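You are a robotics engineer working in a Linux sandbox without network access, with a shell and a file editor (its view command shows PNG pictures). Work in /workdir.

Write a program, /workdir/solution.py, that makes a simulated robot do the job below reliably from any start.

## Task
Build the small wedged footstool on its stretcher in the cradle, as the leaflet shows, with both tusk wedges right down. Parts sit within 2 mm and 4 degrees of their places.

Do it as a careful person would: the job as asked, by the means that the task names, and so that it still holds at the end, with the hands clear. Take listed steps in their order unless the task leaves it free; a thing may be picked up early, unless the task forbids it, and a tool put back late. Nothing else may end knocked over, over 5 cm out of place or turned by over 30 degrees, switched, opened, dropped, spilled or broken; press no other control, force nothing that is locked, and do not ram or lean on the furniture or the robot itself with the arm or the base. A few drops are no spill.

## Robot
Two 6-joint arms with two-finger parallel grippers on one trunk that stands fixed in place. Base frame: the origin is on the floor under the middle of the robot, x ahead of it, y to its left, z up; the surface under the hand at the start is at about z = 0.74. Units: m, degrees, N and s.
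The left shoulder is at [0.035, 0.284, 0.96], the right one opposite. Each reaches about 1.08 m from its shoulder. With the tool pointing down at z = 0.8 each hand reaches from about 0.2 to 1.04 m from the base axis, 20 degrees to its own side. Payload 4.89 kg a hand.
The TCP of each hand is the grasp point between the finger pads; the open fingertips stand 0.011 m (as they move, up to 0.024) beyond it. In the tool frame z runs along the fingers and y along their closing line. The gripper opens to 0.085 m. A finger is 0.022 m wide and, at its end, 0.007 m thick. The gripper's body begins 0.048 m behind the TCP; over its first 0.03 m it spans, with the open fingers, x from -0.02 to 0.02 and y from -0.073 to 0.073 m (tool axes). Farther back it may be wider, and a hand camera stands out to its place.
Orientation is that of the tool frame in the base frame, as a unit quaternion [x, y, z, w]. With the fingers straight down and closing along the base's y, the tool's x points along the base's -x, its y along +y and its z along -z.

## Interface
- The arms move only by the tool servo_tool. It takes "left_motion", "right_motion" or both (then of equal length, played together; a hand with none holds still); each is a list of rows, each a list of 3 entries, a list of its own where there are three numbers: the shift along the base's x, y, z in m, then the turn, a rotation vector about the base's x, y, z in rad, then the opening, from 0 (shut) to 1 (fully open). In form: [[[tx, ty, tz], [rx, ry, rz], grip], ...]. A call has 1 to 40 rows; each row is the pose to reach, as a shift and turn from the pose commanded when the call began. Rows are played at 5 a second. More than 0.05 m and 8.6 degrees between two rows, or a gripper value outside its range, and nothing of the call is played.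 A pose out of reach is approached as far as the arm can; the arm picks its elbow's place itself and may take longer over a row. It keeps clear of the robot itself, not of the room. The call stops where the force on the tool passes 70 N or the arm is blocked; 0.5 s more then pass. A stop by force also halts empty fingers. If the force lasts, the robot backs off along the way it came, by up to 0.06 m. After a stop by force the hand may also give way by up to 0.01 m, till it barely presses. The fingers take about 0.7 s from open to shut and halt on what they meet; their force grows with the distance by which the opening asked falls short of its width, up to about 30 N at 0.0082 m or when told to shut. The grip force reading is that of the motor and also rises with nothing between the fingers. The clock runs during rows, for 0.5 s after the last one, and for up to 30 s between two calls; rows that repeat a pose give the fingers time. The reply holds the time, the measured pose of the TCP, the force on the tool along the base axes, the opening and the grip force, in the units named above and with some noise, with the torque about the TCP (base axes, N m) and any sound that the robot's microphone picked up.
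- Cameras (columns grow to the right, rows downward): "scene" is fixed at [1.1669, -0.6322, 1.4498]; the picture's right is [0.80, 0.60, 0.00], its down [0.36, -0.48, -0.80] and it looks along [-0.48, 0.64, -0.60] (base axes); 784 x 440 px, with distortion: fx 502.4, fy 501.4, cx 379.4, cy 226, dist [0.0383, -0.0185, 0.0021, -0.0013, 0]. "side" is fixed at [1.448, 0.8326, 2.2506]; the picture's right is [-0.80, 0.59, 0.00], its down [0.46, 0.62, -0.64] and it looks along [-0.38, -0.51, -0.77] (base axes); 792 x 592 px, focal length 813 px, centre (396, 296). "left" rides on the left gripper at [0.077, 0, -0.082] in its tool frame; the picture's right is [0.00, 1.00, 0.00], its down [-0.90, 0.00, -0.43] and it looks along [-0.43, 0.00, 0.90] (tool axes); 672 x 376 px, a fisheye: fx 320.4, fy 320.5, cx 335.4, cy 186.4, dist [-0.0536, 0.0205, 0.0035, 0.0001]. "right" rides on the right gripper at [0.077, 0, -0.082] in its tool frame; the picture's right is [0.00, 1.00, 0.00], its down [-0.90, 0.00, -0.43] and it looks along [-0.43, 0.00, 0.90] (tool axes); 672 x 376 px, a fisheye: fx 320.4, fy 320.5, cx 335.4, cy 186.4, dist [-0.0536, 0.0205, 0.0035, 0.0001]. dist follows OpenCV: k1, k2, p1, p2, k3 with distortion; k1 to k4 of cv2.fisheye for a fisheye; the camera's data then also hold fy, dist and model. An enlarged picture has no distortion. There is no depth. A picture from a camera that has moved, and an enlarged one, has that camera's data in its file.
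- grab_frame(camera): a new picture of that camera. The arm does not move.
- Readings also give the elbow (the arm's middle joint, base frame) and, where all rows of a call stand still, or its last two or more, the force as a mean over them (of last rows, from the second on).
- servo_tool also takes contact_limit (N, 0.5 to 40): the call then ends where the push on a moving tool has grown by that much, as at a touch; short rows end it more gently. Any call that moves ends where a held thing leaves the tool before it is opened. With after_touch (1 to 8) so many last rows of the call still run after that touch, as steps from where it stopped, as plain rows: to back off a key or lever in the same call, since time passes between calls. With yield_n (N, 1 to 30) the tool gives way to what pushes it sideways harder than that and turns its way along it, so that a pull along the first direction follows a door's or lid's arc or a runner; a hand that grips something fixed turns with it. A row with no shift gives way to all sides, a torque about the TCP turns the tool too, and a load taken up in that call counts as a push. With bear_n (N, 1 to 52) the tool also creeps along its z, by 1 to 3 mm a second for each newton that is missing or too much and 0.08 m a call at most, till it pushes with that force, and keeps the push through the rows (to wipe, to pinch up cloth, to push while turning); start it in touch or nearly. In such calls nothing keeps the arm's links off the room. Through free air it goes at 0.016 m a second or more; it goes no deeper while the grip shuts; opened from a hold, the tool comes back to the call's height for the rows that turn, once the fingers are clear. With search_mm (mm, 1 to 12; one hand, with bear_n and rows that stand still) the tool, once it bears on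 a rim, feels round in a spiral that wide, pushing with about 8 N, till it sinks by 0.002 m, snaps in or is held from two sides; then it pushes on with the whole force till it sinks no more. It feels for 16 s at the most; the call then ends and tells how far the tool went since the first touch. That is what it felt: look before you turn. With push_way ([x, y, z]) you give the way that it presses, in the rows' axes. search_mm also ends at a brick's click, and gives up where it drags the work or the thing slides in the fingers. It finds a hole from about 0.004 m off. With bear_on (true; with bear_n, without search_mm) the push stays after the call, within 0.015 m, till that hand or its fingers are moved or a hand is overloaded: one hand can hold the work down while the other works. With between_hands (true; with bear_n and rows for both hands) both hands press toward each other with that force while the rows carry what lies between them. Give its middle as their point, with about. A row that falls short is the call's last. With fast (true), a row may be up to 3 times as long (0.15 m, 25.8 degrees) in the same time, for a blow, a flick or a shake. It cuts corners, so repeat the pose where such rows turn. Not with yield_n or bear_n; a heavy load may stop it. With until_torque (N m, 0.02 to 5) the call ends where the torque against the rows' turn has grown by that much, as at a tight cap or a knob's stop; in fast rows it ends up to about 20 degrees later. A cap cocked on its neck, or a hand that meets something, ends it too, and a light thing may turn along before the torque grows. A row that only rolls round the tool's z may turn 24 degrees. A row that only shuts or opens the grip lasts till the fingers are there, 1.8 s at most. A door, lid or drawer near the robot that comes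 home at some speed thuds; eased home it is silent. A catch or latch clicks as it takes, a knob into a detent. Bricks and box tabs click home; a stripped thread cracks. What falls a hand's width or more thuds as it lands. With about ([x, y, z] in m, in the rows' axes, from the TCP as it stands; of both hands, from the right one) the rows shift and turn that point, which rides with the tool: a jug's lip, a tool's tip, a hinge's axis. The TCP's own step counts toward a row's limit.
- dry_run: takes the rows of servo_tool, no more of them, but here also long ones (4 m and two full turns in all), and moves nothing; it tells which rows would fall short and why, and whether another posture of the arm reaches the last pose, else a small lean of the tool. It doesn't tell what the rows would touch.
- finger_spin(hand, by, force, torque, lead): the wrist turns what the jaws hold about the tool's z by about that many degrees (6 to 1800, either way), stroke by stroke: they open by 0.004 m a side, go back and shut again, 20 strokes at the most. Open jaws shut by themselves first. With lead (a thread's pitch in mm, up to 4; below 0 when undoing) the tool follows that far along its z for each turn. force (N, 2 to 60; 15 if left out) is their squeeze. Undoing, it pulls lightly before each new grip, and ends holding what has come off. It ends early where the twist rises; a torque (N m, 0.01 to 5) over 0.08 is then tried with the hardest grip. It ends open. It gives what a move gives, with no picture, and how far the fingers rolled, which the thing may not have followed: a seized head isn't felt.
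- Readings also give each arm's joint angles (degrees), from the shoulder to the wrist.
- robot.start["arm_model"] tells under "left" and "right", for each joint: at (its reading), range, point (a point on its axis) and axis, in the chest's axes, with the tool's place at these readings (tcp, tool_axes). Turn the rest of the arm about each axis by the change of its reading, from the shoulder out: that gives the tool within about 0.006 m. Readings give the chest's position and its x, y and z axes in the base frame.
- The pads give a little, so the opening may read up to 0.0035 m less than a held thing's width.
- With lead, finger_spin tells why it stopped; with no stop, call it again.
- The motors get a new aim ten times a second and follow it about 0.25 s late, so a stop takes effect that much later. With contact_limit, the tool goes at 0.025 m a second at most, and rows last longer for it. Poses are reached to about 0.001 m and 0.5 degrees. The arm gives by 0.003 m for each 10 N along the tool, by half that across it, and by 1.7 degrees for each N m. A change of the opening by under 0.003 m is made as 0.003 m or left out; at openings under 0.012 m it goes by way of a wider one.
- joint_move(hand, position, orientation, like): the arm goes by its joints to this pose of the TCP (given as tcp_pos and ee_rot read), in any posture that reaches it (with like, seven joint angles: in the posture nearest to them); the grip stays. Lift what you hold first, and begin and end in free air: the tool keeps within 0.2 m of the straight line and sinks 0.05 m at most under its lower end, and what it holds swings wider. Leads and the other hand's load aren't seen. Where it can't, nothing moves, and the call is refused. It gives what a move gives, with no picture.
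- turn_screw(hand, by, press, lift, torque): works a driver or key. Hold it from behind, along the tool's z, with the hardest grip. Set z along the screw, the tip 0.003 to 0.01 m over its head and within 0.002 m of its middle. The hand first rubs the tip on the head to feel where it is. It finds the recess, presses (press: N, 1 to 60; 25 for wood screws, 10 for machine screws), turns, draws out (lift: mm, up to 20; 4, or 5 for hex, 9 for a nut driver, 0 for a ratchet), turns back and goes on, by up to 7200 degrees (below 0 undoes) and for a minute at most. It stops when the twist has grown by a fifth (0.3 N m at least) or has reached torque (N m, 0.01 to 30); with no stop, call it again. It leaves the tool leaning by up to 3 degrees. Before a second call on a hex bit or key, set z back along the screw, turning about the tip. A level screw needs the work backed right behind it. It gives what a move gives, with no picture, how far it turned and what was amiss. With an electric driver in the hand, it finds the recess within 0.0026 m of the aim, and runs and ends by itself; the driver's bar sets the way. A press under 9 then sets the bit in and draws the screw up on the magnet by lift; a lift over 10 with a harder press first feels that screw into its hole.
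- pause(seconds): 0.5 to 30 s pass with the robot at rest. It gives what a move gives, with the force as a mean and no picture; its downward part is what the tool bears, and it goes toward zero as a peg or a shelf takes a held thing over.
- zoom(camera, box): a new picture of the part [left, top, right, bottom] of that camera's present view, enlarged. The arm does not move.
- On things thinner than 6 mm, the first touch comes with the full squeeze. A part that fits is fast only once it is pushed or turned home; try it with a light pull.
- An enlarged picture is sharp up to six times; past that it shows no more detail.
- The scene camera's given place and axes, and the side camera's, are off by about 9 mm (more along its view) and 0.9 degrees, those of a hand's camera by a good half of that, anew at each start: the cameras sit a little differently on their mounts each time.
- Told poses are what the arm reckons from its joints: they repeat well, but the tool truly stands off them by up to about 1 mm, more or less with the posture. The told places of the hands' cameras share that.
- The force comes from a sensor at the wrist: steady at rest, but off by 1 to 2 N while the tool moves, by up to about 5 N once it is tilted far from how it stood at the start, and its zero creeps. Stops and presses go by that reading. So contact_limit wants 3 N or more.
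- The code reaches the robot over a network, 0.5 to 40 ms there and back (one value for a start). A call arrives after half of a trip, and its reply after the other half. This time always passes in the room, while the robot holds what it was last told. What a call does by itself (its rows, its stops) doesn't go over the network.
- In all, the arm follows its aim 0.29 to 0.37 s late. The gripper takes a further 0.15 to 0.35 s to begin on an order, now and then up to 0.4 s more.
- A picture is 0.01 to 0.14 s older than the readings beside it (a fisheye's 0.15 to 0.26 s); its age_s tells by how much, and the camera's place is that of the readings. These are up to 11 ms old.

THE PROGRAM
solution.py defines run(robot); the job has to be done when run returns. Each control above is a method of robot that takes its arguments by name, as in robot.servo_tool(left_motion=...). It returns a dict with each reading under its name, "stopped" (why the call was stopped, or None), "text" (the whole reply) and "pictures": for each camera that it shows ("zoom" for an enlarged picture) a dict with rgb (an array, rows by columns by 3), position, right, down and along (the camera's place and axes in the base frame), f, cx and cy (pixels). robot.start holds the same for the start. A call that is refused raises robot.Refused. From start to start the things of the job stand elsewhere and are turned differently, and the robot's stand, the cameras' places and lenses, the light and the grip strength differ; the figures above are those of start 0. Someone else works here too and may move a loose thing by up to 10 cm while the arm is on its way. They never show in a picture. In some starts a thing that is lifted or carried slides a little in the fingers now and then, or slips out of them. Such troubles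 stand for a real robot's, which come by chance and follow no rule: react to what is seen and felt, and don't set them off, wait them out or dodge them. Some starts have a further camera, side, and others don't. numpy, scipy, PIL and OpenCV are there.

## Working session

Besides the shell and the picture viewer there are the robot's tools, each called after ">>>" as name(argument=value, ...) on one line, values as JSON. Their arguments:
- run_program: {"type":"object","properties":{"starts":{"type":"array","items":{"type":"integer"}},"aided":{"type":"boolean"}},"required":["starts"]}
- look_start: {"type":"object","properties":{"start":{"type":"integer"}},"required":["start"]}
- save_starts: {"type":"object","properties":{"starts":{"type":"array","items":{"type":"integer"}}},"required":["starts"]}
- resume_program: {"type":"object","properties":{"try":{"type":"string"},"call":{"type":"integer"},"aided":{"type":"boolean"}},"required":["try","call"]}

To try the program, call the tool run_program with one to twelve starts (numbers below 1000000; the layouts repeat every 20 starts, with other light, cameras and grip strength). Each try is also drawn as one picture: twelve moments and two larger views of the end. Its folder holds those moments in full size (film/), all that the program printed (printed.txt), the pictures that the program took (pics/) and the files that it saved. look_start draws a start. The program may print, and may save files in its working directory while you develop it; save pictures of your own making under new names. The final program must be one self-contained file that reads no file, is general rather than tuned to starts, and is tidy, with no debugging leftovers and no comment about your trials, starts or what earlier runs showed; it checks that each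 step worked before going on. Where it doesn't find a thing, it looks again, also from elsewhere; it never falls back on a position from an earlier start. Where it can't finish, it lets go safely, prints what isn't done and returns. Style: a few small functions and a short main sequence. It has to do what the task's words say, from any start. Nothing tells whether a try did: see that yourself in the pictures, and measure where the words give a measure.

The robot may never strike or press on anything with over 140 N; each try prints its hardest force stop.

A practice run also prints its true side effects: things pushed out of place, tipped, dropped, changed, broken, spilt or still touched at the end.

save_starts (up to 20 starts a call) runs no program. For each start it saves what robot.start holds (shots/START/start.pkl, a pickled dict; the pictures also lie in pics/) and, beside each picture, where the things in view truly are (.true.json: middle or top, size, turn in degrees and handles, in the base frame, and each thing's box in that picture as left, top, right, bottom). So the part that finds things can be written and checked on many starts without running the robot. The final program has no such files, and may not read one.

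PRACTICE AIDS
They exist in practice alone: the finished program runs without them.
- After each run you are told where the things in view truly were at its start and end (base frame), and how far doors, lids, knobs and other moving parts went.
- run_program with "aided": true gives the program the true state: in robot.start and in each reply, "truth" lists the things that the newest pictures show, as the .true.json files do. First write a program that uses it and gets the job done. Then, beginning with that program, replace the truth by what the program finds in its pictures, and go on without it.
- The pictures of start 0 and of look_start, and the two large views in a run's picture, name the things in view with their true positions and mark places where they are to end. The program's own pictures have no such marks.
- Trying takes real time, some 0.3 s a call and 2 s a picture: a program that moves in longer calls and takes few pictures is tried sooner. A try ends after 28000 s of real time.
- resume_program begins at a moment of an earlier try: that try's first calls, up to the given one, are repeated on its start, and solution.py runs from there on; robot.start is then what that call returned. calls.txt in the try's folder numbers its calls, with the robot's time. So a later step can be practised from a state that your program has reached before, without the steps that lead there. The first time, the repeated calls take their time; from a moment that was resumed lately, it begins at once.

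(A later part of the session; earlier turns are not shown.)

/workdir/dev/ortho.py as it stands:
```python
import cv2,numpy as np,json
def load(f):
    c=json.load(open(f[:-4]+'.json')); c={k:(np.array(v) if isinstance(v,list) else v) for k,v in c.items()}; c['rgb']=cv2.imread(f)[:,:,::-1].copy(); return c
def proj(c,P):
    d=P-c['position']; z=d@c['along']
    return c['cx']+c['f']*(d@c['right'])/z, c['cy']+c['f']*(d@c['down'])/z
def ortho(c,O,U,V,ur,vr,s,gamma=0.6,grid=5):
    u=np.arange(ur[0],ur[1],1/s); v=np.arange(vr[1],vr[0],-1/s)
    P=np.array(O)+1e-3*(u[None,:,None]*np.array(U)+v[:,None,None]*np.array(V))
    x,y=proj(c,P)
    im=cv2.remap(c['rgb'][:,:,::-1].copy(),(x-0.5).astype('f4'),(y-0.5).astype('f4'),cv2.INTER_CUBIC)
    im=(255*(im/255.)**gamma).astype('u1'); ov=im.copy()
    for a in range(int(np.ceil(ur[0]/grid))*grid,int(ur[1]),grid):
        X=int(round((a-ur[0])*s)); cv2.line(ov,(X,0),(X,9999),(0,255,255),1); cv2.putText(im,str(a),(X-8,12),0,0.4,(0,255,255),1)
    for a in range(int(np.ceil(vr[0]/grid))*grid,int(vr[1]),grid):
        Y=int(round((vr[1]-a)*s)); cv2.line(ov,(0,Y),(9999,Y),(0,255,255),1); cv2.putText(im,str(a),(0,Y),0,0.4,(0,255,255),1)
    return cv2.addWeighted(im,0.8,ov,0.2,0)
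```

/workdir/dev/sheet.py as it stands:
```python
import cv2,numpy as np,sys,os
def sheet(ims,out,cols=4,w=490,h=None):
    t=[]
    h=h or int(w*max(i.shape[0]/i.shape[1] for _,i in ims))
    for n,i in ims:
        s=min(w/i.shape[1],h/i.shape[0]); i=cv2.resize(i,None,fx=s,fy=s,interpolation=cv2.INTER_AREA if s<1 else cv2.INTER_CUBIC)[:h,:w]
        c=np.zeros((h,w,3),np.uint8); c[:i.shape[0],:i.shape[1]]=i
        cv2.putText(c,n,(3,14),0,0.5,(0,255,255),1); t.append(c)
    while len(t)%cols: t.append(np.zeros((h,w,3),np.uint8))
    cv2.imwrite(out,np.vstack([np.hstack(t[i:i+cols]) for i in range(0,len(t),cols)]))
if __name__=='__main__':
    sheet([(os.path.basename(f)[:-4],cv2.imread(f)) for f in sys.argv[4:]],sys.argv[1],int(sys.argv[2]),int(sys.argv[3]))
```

View /workdir/tmp/a.jpg

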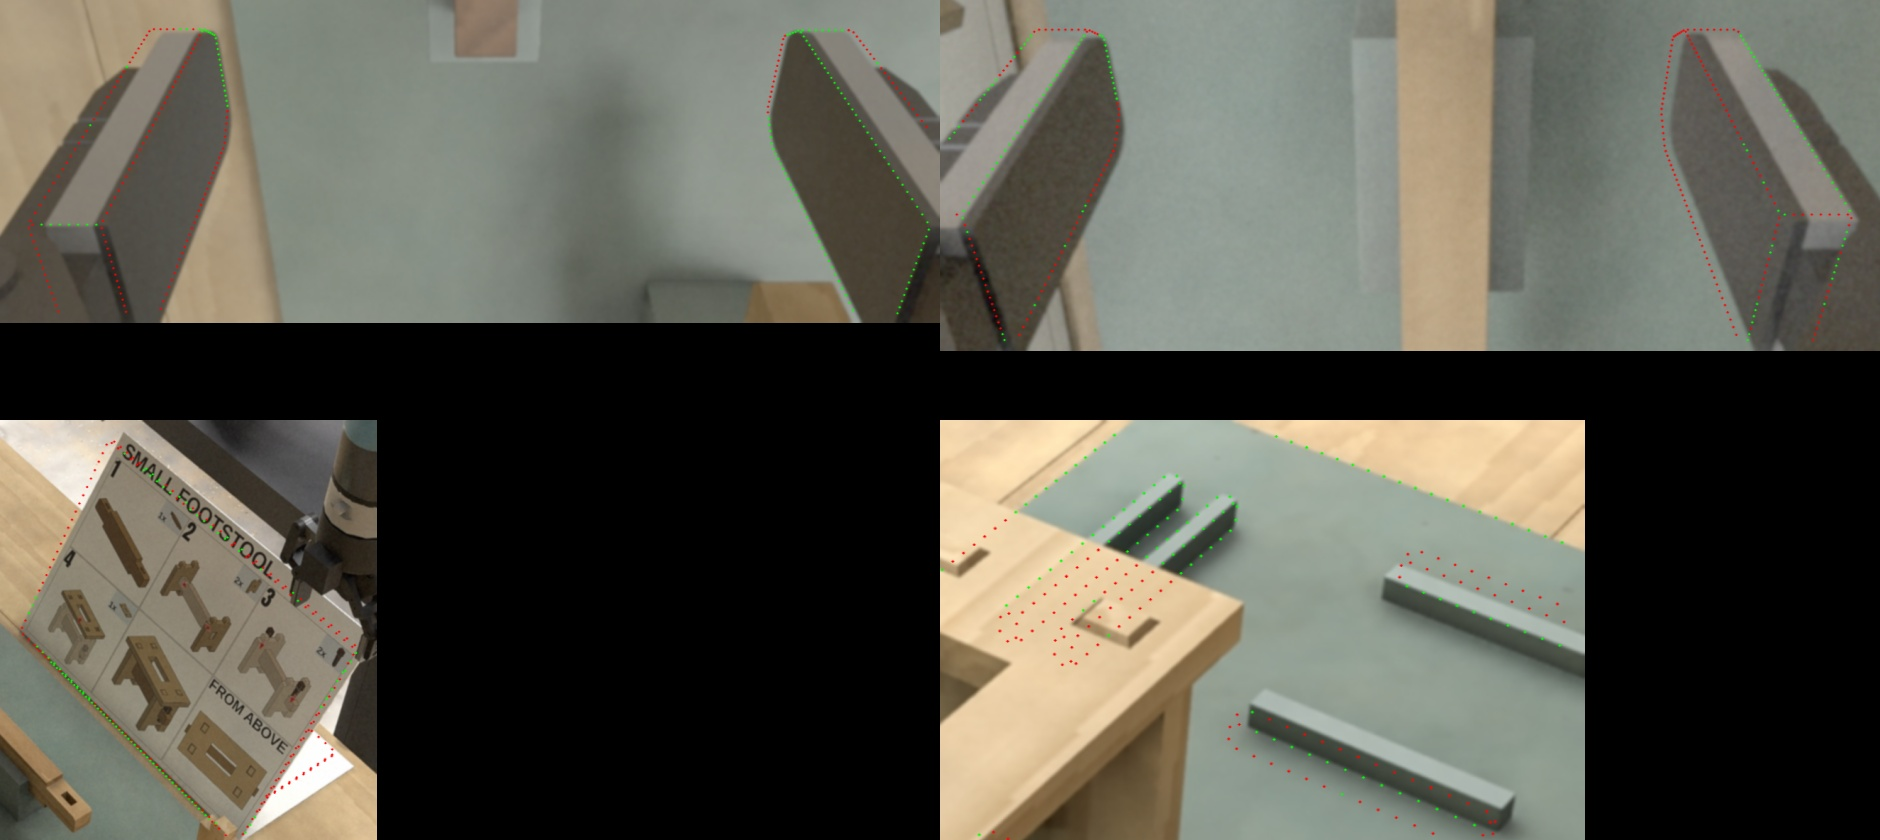

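View /workdir/tmp/b.jpg

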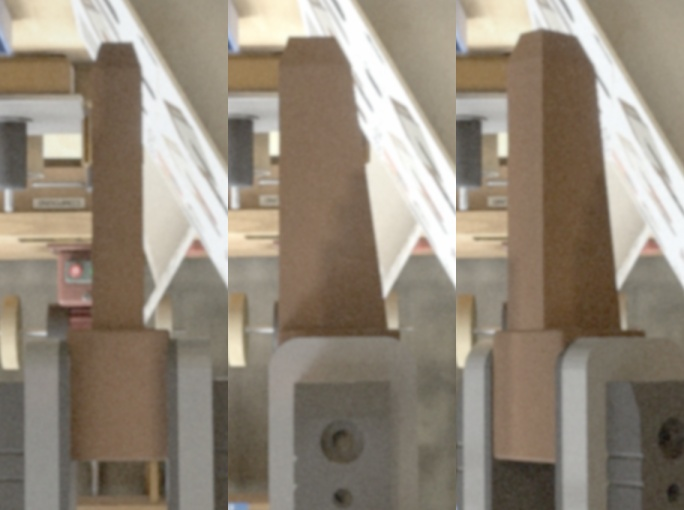

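```bash
cd /workdir && ls -R src dev | head -50 && cat src/10_geometry.py src/20_models.py
```

```text
dev:
off.py
ortho.py
sheet.py
t1.py
t2.py
x_base.py

src:
10_geometry.py
20_models.py
30_vision.py
"""Builds the wedged footstool: both ends onto the stretcher, both tusk wedges, then the seat.

Solid models of the parts are fitted to the edges in the cameras' pictures; the same models serve to
choose grasps and paths. Poses are 4 x 4 matrices in metres, the models' corners are in millimetres.
"""
from functools import lru_cache
from itertools import combinations, product

import cv2
import numpy as np
from scipy.ndimage import maximum_filter1d
from scipy.spatial import ConvexHull
from scipy.spatial.transform import Rotation

MM = 0.001
RNG = np.random.default_rng(0)


class Mishap(Exception):
    """A step did not go as it should."""


# ---------------------------------------------------------------- geometry

def pose(place=(0, 0, 0), turn=(0, 0, 0)):
    """The pose with this place and this rotation vector (degrees)."""
    result = np.eye(4)
    result[:3, :3] = Rotation.from_rotvec(turn, degrees=True).as_matrix()
    result[:3, 3] = place
    return result


def shift(x=0, y=0, z=0):
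    return pose(np.array([x, y, z]) * MM)


def turn(x=0, y=0, z=0):
    return pose(turn=(x, y, z))


def inv(at):
    return np.linalg.inv(at)


def apply(at, points):
    """Points carried by one pose, or by each of a stack of poses."""
    return np.atleast_2d(points) @ np.swapaxes(at[..., :3, :3], -1, -2) + at[..., None, :3, 3]


def turn_of(at):
    return Rotation.from_matrix(at[..., :3, :3]).as_rotvec(degrees=True)


def nudged(at, step):
    """The pose shifted by step[:3] (m) and turned about its own origin by step[3:] (rad)."""
    result = np.broadcast_to(at, step.shape[:-1] + (4, 4)).copy()
    result[..., :3, :3] = Rotation.from_rotvec(step[..., 3:]).as_matrix() @ result[..., :3, :3]
    result[..., :3, 3] += step[..., :3]
    return result


def apart(a, b):
    """Distance (mm) and angle (degrees) between two poses."""
    return np.linalg.norm(a[:3, 3] - b[:3, 3]) / MM, np.linalg.norm(turn_of(inv(a) @ b))


def unit(vectors):
    return vectors / (np.linalg.norm(vectors, axis=-1, keepdims=True) + 1e-12)


def leeway(x, y, z, roll, pitch, yaw):
    """How far a pose may be off, from millimetres and degrees."""
    return np.r_[np.array([x, y, z]) * MM, np.radians([roll, pitch, yaw])]


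class Shape:
    """A union of convex solids, with points sampled along its edges and over its skin."""

    def __init__(self, solids, spacing):
        self.solids = [np.array(corners, float) * MM for corners in solids]
        hulls = [ConvexHull(corners) for corners in self.solids]
        self.planes = [np.unique(hull.equations.round(8), axis=0) for hull in hulls]
        self.corners = np.vstack(self.solids)
        self.size = np.ptp(self.corners, axis=0).max()
        self.edges, self.tangents = self._sample_edges(spacing * MM)
        self.skin, self.normals = self._sample_skin(hulls)

    def distance(self, points):
        """Roughly how far outside the shape the points lie; negative inside."""
        return np.min([(points @ p[:, :3].T + p[:, 3]).max(-1) for p in self.planes], axis=0)

    def hides(self, eye, points):
        """Which of the points the shape hides from the eye."""
        hidden = np.zeros(len(points), bool)
        for planes in self.planes:
            start = planes[:, :3] @ eye + planes[:, 3] + 0.05 * MM
            rate = (points - eye) @ planes[:, :3].T + 1e-12
            enters = np.where(rate < 0, -start / rate, 0).max(1, initial=0)
            leaves = np.where(rate > 0, -start / rate, 1).min(1, initial=1)
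            hidden |= enters < leaves
        return hidden

    def _sample_edges(self, spacing):
        points, tangents = [], []
        for corners, planes in zip(self.solids, self.planes):
            on_face = np.abs(corners @ planes[:, :3].T + planes[:, 3]).T < 1e-6
            for first, second in combinations(on_face, 2):
                shared = np.unique(corners[first & second], axis=0)
                if len(shared) > 1:
                    run = shared[-1] - shared[0]
                    count = int(np.linalg.norm(run) / spacing + 0.5)
                    points += [shared[0] + run * (i + 0.5) / count for i in range(count)]
                    tangents += [unit(run)] * count
        points, tangents = np.array(points), np.array(tangents)
        across = unit(np.cross(tangents, [0.31, 0.53, 0.79]))
        angles = np.linspace(0, np.pi, 8, endpoint=False)[:, None, None]
        ring = 0.05 * MM * (np.cos(angles) * across + np.sin(angles) * np.cross(tangents, across))
        ahead, behind = self.distance(points + ring) < 0, self.distance(points - ring) < 0
        crease = (ahead == behind).any(0) & ~(ahead & behind).all(0)
        return points[crease], tangents[crease]

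    def _sample_skin(self, hulls, count=1500):
        triangles = np.vstack([hull.points[hull.simplices] for hull in hulls])
        normals = np.vstack([hull.equations[:, :3] for hull in hulls])
        sides = triangles[:, 1:] - triangles[:, :1]
        areas = np.linalg.norm(np.cross(sides[:, 0], sides[:, 1]), axis=1)
        drawn = RNG.choice(len(areas), count, p=areas / areas.sum())
        points = np.einsum('nk,nkd->nd', RNG.dirichlet([1, 1, 1], count), triangles[drawn])
        outer = self.distance(points + 0.1 * MM * normals[drawn]) > 0
        return points[outer], normals[drawn][outer]


# ---------------------------------------------------------------- models

def box(x, y, z):
    """Corners of a box; each extent is a pair of bounds or a half width."""
    return list(product(*[(-e, e) if np.isscalar(e) else e for e in (x, y, z)]))


def mirrored(axis, *solids):
    flip = np.where(np.arange(3) == axis, -1, 1)
    return [np.array(solid) * sign for solid in solids for sign in (1, flip)]


STRETCHER = Shape([box(75, 12, 24)] + mirrored(
    0, box((75, 92), 12, 15), *mirrored(1, box((92, 110.8), (4.5, 12), 15)),
    box((110.8, 124), 12, 15) + box((128,), 9.5, 12.5)), spacing=3)
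END = Shape([box(9, 12.5, (-50, -13.5)), box(9, 12.5, (17.5, 56))] + mirrored(
    1, box(9, (12.5, 30), (-50, 56)), box(9, (30, 60), (-74, 56)),
    box(9, (23, 45), (56, 71)) + box(7, (25, 43), (74,))), spacing=4)
SEAT = Shape(mirrored(1, box(45, (19, 62), 8)) + mirrored(
    0, box((45, 74.5), 62, 8), box((93.5, 120), 62, 8), box((74.5, 93.5), 22.5, 8),
    *mirrored(1, box((74.5, 93.5), (45.5, 62), 8))), spacing=4)
WEDGE = Shape([box(9.4, 8, (13.5, 33.5)),
               box((-9.4, 7.3), 4, (13.5,)) + box((-9.4, 1.9), 4, (-29.5,)) + box((-7.9, 0), 2.5, (-33.5,))], spacing=2)

JIG = Shape([box(170, 430, (-12, 0)),
             box((-44.5, 4.5), 45, (0, 52)), box((-44.5, -32.5), 45, (52, 74)), box((-7.5, 4.5), 45, (52, 74)),
             box((64, 96), (-318, -204), (0, 50)),
             box((-145, -15), (-282.5, -274.5), (0, 14)), box((-145, -15), (-255.5, -247.5), (0, 14)),
             box((-122.5, -114.5), (225, 355), (0, 14)), box((-95.5, -87.5), (225, 355), (0, 14)),
             box((-10, 100), (220, 230), (0, 12)), box((-10, 100), (360, 370), (0, 12))], spacing=8)
LEAFLET = Shape([box((92, 96), 210, (0,)) + box((-32, -28), 210, (265,)), box(96, 180, (0, 3))], spacing=12)
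PADS = Shape(mirrored(1, box(11, (42.6, 50.1), (-27, 7)) + box(7, (42.6, 50.1), (11,))), spacing=1)


def fingertip(gap):
    """How far the fingertips stand beyond the TCP at this opening (mm)."""
    return np.sqrt(57 ** 2 - (gap / 2 - 5) ** 2) * 0.92 - 28.5


@lru_cache
def hand_shape(gap):
    """Gripper, camera and wrist in the tool frame, at this opening (whole mm)."""
    pad, tip = gap / 2, fingertip(gap)
    knuckle = 58 + gap * 0.18
    wrist = [(44 * np.cos(a), 44 * np.sin(a), z) for a in np.arange(8) * np.pi / 4 for z in (-78, -290)]
    return Shape(mirrored(1, box(11, (pad, pad + 7.5), (tip - 38, tip - 4)) + box(7, (pad, pad + 7.5), (tip,)),
                          box(7.5, (pad + 7.5, pad + 13), (tip - 7,)) + box(7.5, (pad + 7.5, pad + 18), (tip - 38,)),
                          box(18, (pad + 1, pad + 30), (tip - 36,)) + box(20, (4, knuckle), (-48, -78)))
                 + [box(20, 40, (-48, -78)), wrist, box((55, 102), 20, (-86, -135)), box((-62, -20), 22, (-72, -120))],
                 spacing=4)
```

```bash
cd /workdir && cat src/30_vision.py dev/off.py dev/t1.py dev/x_base.py; ls runs
```

```text
# ---------------------------------------------------------------- vision

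class Body:
    """A shape at a pose: in the base frame, or in the tool frame of the arm that holds it."""

    def __init__(self, name, shape, at=None, holder=None):
        self.name, self.shape, self.at, self.holder = name, shape, at, holder

    def placed(self, tools=None):
        """The pose in the base frame, now or with the tools as they stood for a picture."""
        if self.holder is None:
            return self.at
        return (tools[self.holder] if tools else self.holder.tool) @ self.at


class Camera:
    """What is known of how a camera sits on its mount."""

    def __init__(self, name, doubt):
        self.name, self.error, self.certainty = name, np.zeros(6), np.diag(doubt ** -2.0)


class View:
    """An undistorted picture, with the hands as they stood when it was taken."""

    def __init__(self, camera, picture, arms):
        self.camera, self.focal = camera, picture['f']
        self.centre = np.array([picture['cx'], picture['cy']]) - 0.5
        self.image = cv2.GaussianBlur(np.asarray(picture['rgb'], np.float32), (0, 0), 1.0)
        self.told = pose(picture['position'])
        axes = np.column_stack([picture[key] for key in ('right', 'down', 'along')])
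        self.told[:3, :3] = Rotation.from_matrix(axes).as_matrix()
        self.tools = {arm: arm.tool for arm in arms}
        self.hands = [Body('hand', hand_shape(round(arm.gap)), arm.tool) for arm in arms]
        self.sway = np.zeros(6)

    @property
    def at(self):
        return self.told @ nudged(np.eye(4), self.camera.error + self.sway)

    def project(self, points):
        local = apply(inv(self.at), points)
        return self.focal * local[..., :2] / np.maximum(local[..., 2:], 0.01) + self.centre

    def sees(self, points, bodies):
        """Which points lie in the picture, hidden by neither a body nor a hand."""
        pixels = self.project(points)
        seen = ((pixels > 6) & (pixels < np.array(self.image.shape[1::-1]) - 7)).all(1)
        for body in bodies + self.hands:
            back = inv(body.placed(self.tools))
            seen[seen] = ~body.shape.hides((back @ self.at)[:3, 3], apply(back, points[seen]))
        return seen

    def edge_offsets(self, pixels, normals, reach):
        """Offset (px) of the likeliest edge along each normal within its reach, and its clarity (0 to 1)."""
        steps = np.arange(-int(reach.max()) - 3, int(reach.max()) + 4)
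        along = normals[:, ::-1] * [1, -1]
        lines = pixels[:, None] + steps[:, None] * normals[:, None]
        colours = np.mean([cv2.remap(self.image, (lines + k * along[:, None]).astype(np.float32), None,
                                     cv2.INTER_LINEAR, borderMode=cv2.BORDER_REPLICATE) for k in (-3, -1, 1, 3)], 0)
        slope = np.linalg.norm(colours[:, 2:] - colours[:, :-2], axis=2)
        before, here, after = slope[:, :-2], slope[:, 1:-1], slope[:, 2:]
        offsets = steps[2:-2] + 0.5 * (after - before) / np.maximum(2 * here - before - after, 1e-6)
        contrast = here / (np.linalg.norm(colours[:, 2:-2], axis=2) + 60)
        clarity = contrast ** 2 / (contrast ** 2 + 0.04 ** 2)
        clarity *= (here >= before) & (here > after) & (np.abs(offsets) < reach[:, None])
        best = np.arange(len(pixels)), np.argmax(clarity * np.exp(-(offsets / reach[:, None]) ** 2), axis=1)
        return offsets[best] * (clarity[best] > 0), clarity[best]

    def match(self, body, chosen, reach):
        """Matches chosen edge points: misses (m), clarities, a pixel's size there (m), and how the misses
        depend on a nudge of the body and of the camera."""
        placed, eye = body.placed(self.tools), self.at
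        points = apply(placed, body.shape.edges[chosen])
        local = apply(inv(eye), points)
        across = unit(np.cross(local, body.shape.tangents[chosen] @ placed[:3, :3].T @ eye[:3, :3]))
        pixel = local[:, 2] / self.focal * np.linalg.norm(across[:, :2], axis=1) + 1e-9
        offsets, clarity = self.edge_offsets(self.project(points), unit(across[:, :2]), np.clip(reach / pixel, 2, 80))
        frame = eye[:3, :3].T @ placed[:3, :3] @ body.at[:3, :3].T
        lever = body.shape.edges[chosen] @ body.at[:3, :3].T
        by_body = np.hstack([across @ frame, np.cross(lever, across @ frame)])
        return offsets * pixel, clarity, pixel, by_body, -np.hstack([across, np.cross(local, across)])

    def visible_edges(self, body, scene):
        points = apply(body.placed(self.tools), body.shape.edges)
        return np.flatnonzero(self.sees(points, scene if body in scene else scene + [body]))


SWAY = leeway(0.25, 0.25, 0.25, 0.03, 0.03, 0.03)


def fit(views, free, scene, reaches=(4, 2.5, 1.5, 0.8), calibrate=False):
    """Fits the bodies in free (body: leeway) to the pictures' edges, looking for them within ever shorter
    reaches (mm). With calibrate, the cameras' mounts are fitted along with them."""
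    cameras = list(dict.fromkeys(view.camera for view in views)) if calibrate else []
    slots = {item: np.arange(6) + 6 * i for i, item in enumerate([*free, *views, *cameras])}
    prior = np.zeros((6 * len(slots),) * 2)
    for item, slot in slots.items():
        prior[np.ix_(slot, slot)] = item.certainty if item in cameras else np.diag(free.get(item, SWAY) ** -2.0)
    moved = np.zeros(len(prior))
    for view in views:
        view.sway = np.zeros(6)
    for reach in np.array(reaches) * MM:
        pairs = [(view, body, view.visible_edges(body, scene)) for view in views for body in free]
        for _ in range(3):
            normal, pull = prior.copy(), -prior @ moved
            for view, body, chosen in (pair for pair in pairs if len(pair[2])):
                miss, clarity, pixel, by_body, by_camera = view.match(body, chosen, reach)
                items = [body, view] + [view.camera] * calibrate
                slot = np.concatenate([slots[item] for item in items])
                rows = np.hstack([by_body] + [by_camera] * (len(items) - 1))
                scale = np.maximum(reach / 2.5, 0.8 * pixel)
                weight = clarity / (1 + (miss / scale) ** 2) ** 2 / (1.5 * scale) ** 2
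                normal[np.ix_(slot, slot)] += rows.T * weight @ rows
                pull[slot] += rows.T @ (weight * miss)
            step = np.linalg.solve(normal, pull)
            moved += step
            for body in free:
                body.at = nudged(body.at, step[slots[body]])
            for view in views:
                view.sway = view.sway + step[slots[view]]
            for camera in cameras:
                camera.error = camera.error + step[slots[camera]]
    return {camera: inv(inv(normal)[np.ix_(slots[camera], slots[camera])]) for camera in cameras}


def support(views, body, scene):
    """The share of the body's visible edges that the pictures confirm."""
    votes = [np.zeros(10)]
    for view in views:
        chosen = view.visible_edges(body, scene)
        if len(chosen):
            miss, clarity, pixel, _, _ = view.match(body, chosen, 0.8 * MM)
            votes.append(clarity * np.exp(-(miss / np.maximum(0.5 * MM, 1.2 * pixel)) ** 2))
    return np.concatenate(votes).mean()


import glob,json,sys,os,pickle,time
sys.path.insert(0,'/workdir/dev')
exec(''.join(open(f).read() for f in sorted(glob.glob('/workdir/src/*.py'))))
from ortho import load
from sheet import sheet
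np.set_printoptions(precision=2,suppress=True,linewidth=200)
def show(at): return np.r_[at[:3,3]/MM,turn_of(at)]
def err(e): return np.r_[e[:3]/MM,np.degrees(e[3:])]
def overlay(v,bodies,scene,k=1,crop=None,allpts=False,gamma=0.8):
    im=(255*(np.clip(v.image[:,:,::-1],0,255)/255)**gamma).astype('u1'); im=cv2.resize(im,None,fx=k,fy=k,interpolation=cv2.INTER_CUBIC); P=[]
    for b in bodies:
        ch=np.arange(len(b.shape.edges)) if allpts else v.visible_edges(b,scene)
        if not len(ch): continue
        miss,cl,px,_,_=v.match(b,ch,0.8*MM)
        p=(v.project(apply(b.placed(v.tools),b.shape.edges[ch]))+0.5)*k-0.5; P.append(p)
        for q,m,c,x in zip(p,miss,cl,px):
            if abs(q).max()<1e4: cv2.circle(im,(int(q[0]*16),int(q[1]*16)),16,(0,255,0) if c>0.3 and abs(m)<max(0.4*MM,x) else (0,0,255),-1,cv2.LINE_AA,4)
    if crop and P:
        P=np.vstack(P); a=np.maximum(P.min(0)-crop,0).astype(int); b=(P.max(0)+crop).astype(int); im=im[a[1]:b[1],a[0]:b[0]]
    return im
exec(open('/workdir/dev/off.py').read())
class A: pass
MOUNT=np.eye(4); MOUNT[:3,:3]=Rotation.from_matrix(np.array([[0,1,0],[-0.9028,0,-0.43],[-0.43,0,0.9028]]).T).as_matrix(); MOUNT[:3,3]=[0.0772,0,-0.081]
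cams={n:Camera(n,leeway(5,5,5,.6,.6,.6)*(2 if n[0]=='s' else 1)) for n in ['left','right','scene','side']}
def hv(f,c,gap=85):
    p=load(f); v=View(cams[c],p,[])
    if c[0]=='s': return v
    a=A(); a.tool=v.told@inv(MOUNT); a.gap=gap; v=View(cams[c],p,[a]); v.arm=a; return v
d='runs/003_start0/pics/%03d_zoom.png'
VR=[hv(d%i,'right') for i in range(8,69,5)]; VL=[hv(d%i,'left') for i in (75,81,86,90,95,100,105,110,114)]
d='runs/002_start0/pics/%03d_zoom.png'
VS=[hv(d%i,'scene') for i in (6,7,8,9)]; VD=[hv(d%i,'side') for i in (11,12,13)]
B=lambda n,s,p,y:Body(n,s,pose(p,(0,0,y)))
scene=[B('jig',JIG,[.76,-.03,.752],0),B('str',STRETCHER,[.74,-.03,.828],90),B('e0',END,[.68,-.295,.826],90),B('e1',END,[.655,.26,.826],0),B('seat',SEAT,[.805,.265,.772],90),B('w0',WEDGE,[.84,-.32,.7885],90),B('w1',WEDGE,[.84,-.26,.7885],90)]
cams['left'].error=leeway(6,5,-5,0,0,0)
T=leeway(.01,.01,.01,.001,.001,.001)
for V in (VR,VL,VS,VD):
    t=time.time()
    fit(V,{b:T for b in scene[1:]},scene,((25,25,18,18) if V[0].camera.name[0]=='s' else ())+((12,8,8) if V is not VL else ())+(5,5,3,2,1,.6),True)
    print(V[0].camera.name,err(V[0].camera.error),np.array([support(V,b,scene) for b in scene]),time.time()-t)

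def dims(V,bodies,sym,scene,reach=1.6):
    sh=bodies[0].shape; rows=[]; keys={}
    for v in V:
        for b in bodies:
            ch=v.visible_edges(b,scene)
            if not len(ch): continue
            miss,cl,px,J,_=v.match(b,ch,reach*MM); n=J[:,:3]@b.at[:3,:3]
            for i,m,c,x,nn in zip(ch,miss,cl,px,n):
                t=sh.tangents[i]; p=sh.edges[i]/MM
                if abs(t).max()<0.999 or c<0.4: continue
                r={}
                for a in range(3):
                    if abs(t[a])<0.01:
                        k=('xyz'[a],round(abs(p[a]) if a in sym else p[a],2)); keys.setdefault(k,len(keys)); r[keys[k]]=nn[a]*(np.sign(p[a]) if a in sym else 1)
                rows.append((r,m/MM,c/max(x/MM,0.25)**2))
    A=np.zeros((len(rows),len(keys)))
    for i,(r,_,_) in enumerate(rows):
        for k,x in r.items(): A[i,k]=x
    y=np.array([r[1] for r in rows]); w0=np.array([r[2] for r in rows]); x=np.zeros(len(keys))
    for s in (1.5,1,.6,.4,.3,.3):
        w=w0/(1+((y-A@x)/s)**2)**2; H=A.T*w@A+np.eye(len(keys)); x=np.linalg.solve(H,A.T@(w*y))
    sd=np.sqrt(np.diag(inv(H)))
    print(bodies[0].name,'; '.join(f'{k[0]}{k[1]:g}->{k[1]+x[i]:.1f}'+('?' if sd[i]>0.2 else '') for k,i in sorted(keys.items())))
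if __name__=='__main__':
    V=VR+VL+VS+VD
    dims(V,scene[1:2],(0,1,2),scene); dims(V,scene[2:4],(0,1),scene); dims(V,scene[4:5],(0,1,2),scene); dims(V,scene[5:],(1,),scene); dims(V,scene[:1],(),scene,3)
import numpy as np, pickle, time
from scipy.spatial.transform import Rotation as Rot
np.set_printoptions(precision=4,suppress=True,linewidth=200)
DOWN=Rot.from_quat([0,1,0,0])
def ori(yaw=0,pitch=0,roll=0):
    return Rot.from_euler('z',yaw,degrees=True)*DOWN*Rot.from_euler('yx',[pitch,roll],degrees=True)
class Arm:
    def __init__(s,robot,side):
        s.robot=robot; s.side=side; s.take(robot.start); s.grip=min(1,s.gap/0.085) if robot.start[side+'_grip_force']<5 else 0
        s.cp=s.p.copy(); s.cr=s.r
    def take(s,r):
        s.last=r; s.p=np.array(r[s.side+'_tcp_pos']); s.r=Rot.from_quat(r[s.side+'_ee_rot']); s.f=np.array(r[s.side+'_wrist_force']); s.m=np.array(r[s.side+'_moment']); s.gap=r[s.side+'_finger_gap']
    def log(s,tag=''):
        r=s.last
        print(tag,s.side,'t',r['time_s'],'p',s.p,'err mm',((s.p-s.cp)*1e3).round(1),'deg',np.degrees((s.r*s.cr.inv()).as_rotvec()).round(2),'F',s.f,'M',s.m,'gap',s.gap,r[s.side+'_grip_force'],r['stopped'])
    def go(s,p=None,r=None,grip=None,step=0.04,hold=2,tag='',**kw):
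        p=s.cp if p is None else np.array(p,float); r=s.cr if r is None else r
        if grip is not None: s.grip=grip
        d=p-s.cp; w=(r*s.cr.inv()).as_rotvec()
        n=int(max(1,np.ceil(np.linalg.norm(d)/step),np.ceil(np.linalg.norm(w)/np.radians(8))))
        n=min(n,40-hold)
        rows=[[list(d*k/n),list(w*k/n),s.grip] for k in list(range(1,n+1))+[n]*hold]
        res=s.robot.servo_tool(**{s.side+'_motion':rows},**kw)
        s.take(res); s.cp=p; s.cr=r; s.log(tag)
        if res['stopped'] or (np.linalg.norm(s.p-s.cp)>0.002 and np.linalg.norm(s.f)<4):
            s.cp=s.p.copy(); s.cr=s.r; print('RESYNC',[l for l in res['text'].split('\n') if not l.startswith(('left_','right_','chest','time'))])
        return res
    def cam(s,c,r):
        s.go(np.array(c)-r.apply([0.077,0,-0.082]),r)
    def look(s,t,dist,r):
        s.cam(np.array(t)-dist*r.apply([-0.43,0,0.903]),r)
    def zoom(s,k=2,cx=336,cy=170):
        return s.robot.zoom(camera=s.side,box=[cx-336/k,cy-188/k,cx+336/k,cy+188/k])
def zoomat(robot,cam,P,k=6):
    p=robot.start['pictures'][cam] if cam in robot.start.get('pictures',{}) else CAMS.setdefault(cam,None) or CAMS.__setitem__(cam,robot.grab_frame(camera=cam)['pictures'][cam]) or CAMS[cam]
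    d=np.array(P)-p['position']; z=d@p['along']; u=p['cx']+p['f']*(d@p['right'])/z; v=p['cy']+p['f']*(d@p['down'])/z
    h,w=p['rgb'].shape[:2]
    return robot.zoom(camera=cam,box=[u-w/2/k,v-h/2/k,u+w/2/k,v+h/2/k])
CAMS={}
def truth(r):
    t=r.get('truth')
    t=t['things'] if isinstance(t,dict) else t
    for o in t or []:
        if 'leaflet' not in o['name']: print('   T',o['name'],o['centre'],o['yaw'],o['tilt'],o['foot_top_z'],o['size'])
def zat(robot,A,P,k):
    d=A.r.inv().apply(np.array(P)-A.p)-[0.077,0,-0.082]
    x,y,z=d[1],d@[-0.903,0,-0.43],d@[-0.43,0,0.903]
    th=np.arctan2(np.hypot(x,y),z); s=320*th*(1-0.0536*th**2)/np.hypot(x,y)
    u,v=335.4+x*s,186.4+y*s
    v=np.clip(v,k,376-k)
    r=robot.zoom(camera=A.side,box=[u-k,v-k,u+k,v+k]); print([r['pictures']['zoom'][q] for q in ('f','cx','cy')],u,v,k); return r
002_start0
003_start0
004_start0
005_start0
006_start0
007_start10
007_start11
007_start2
007_start5
007_start6
007_start8
```

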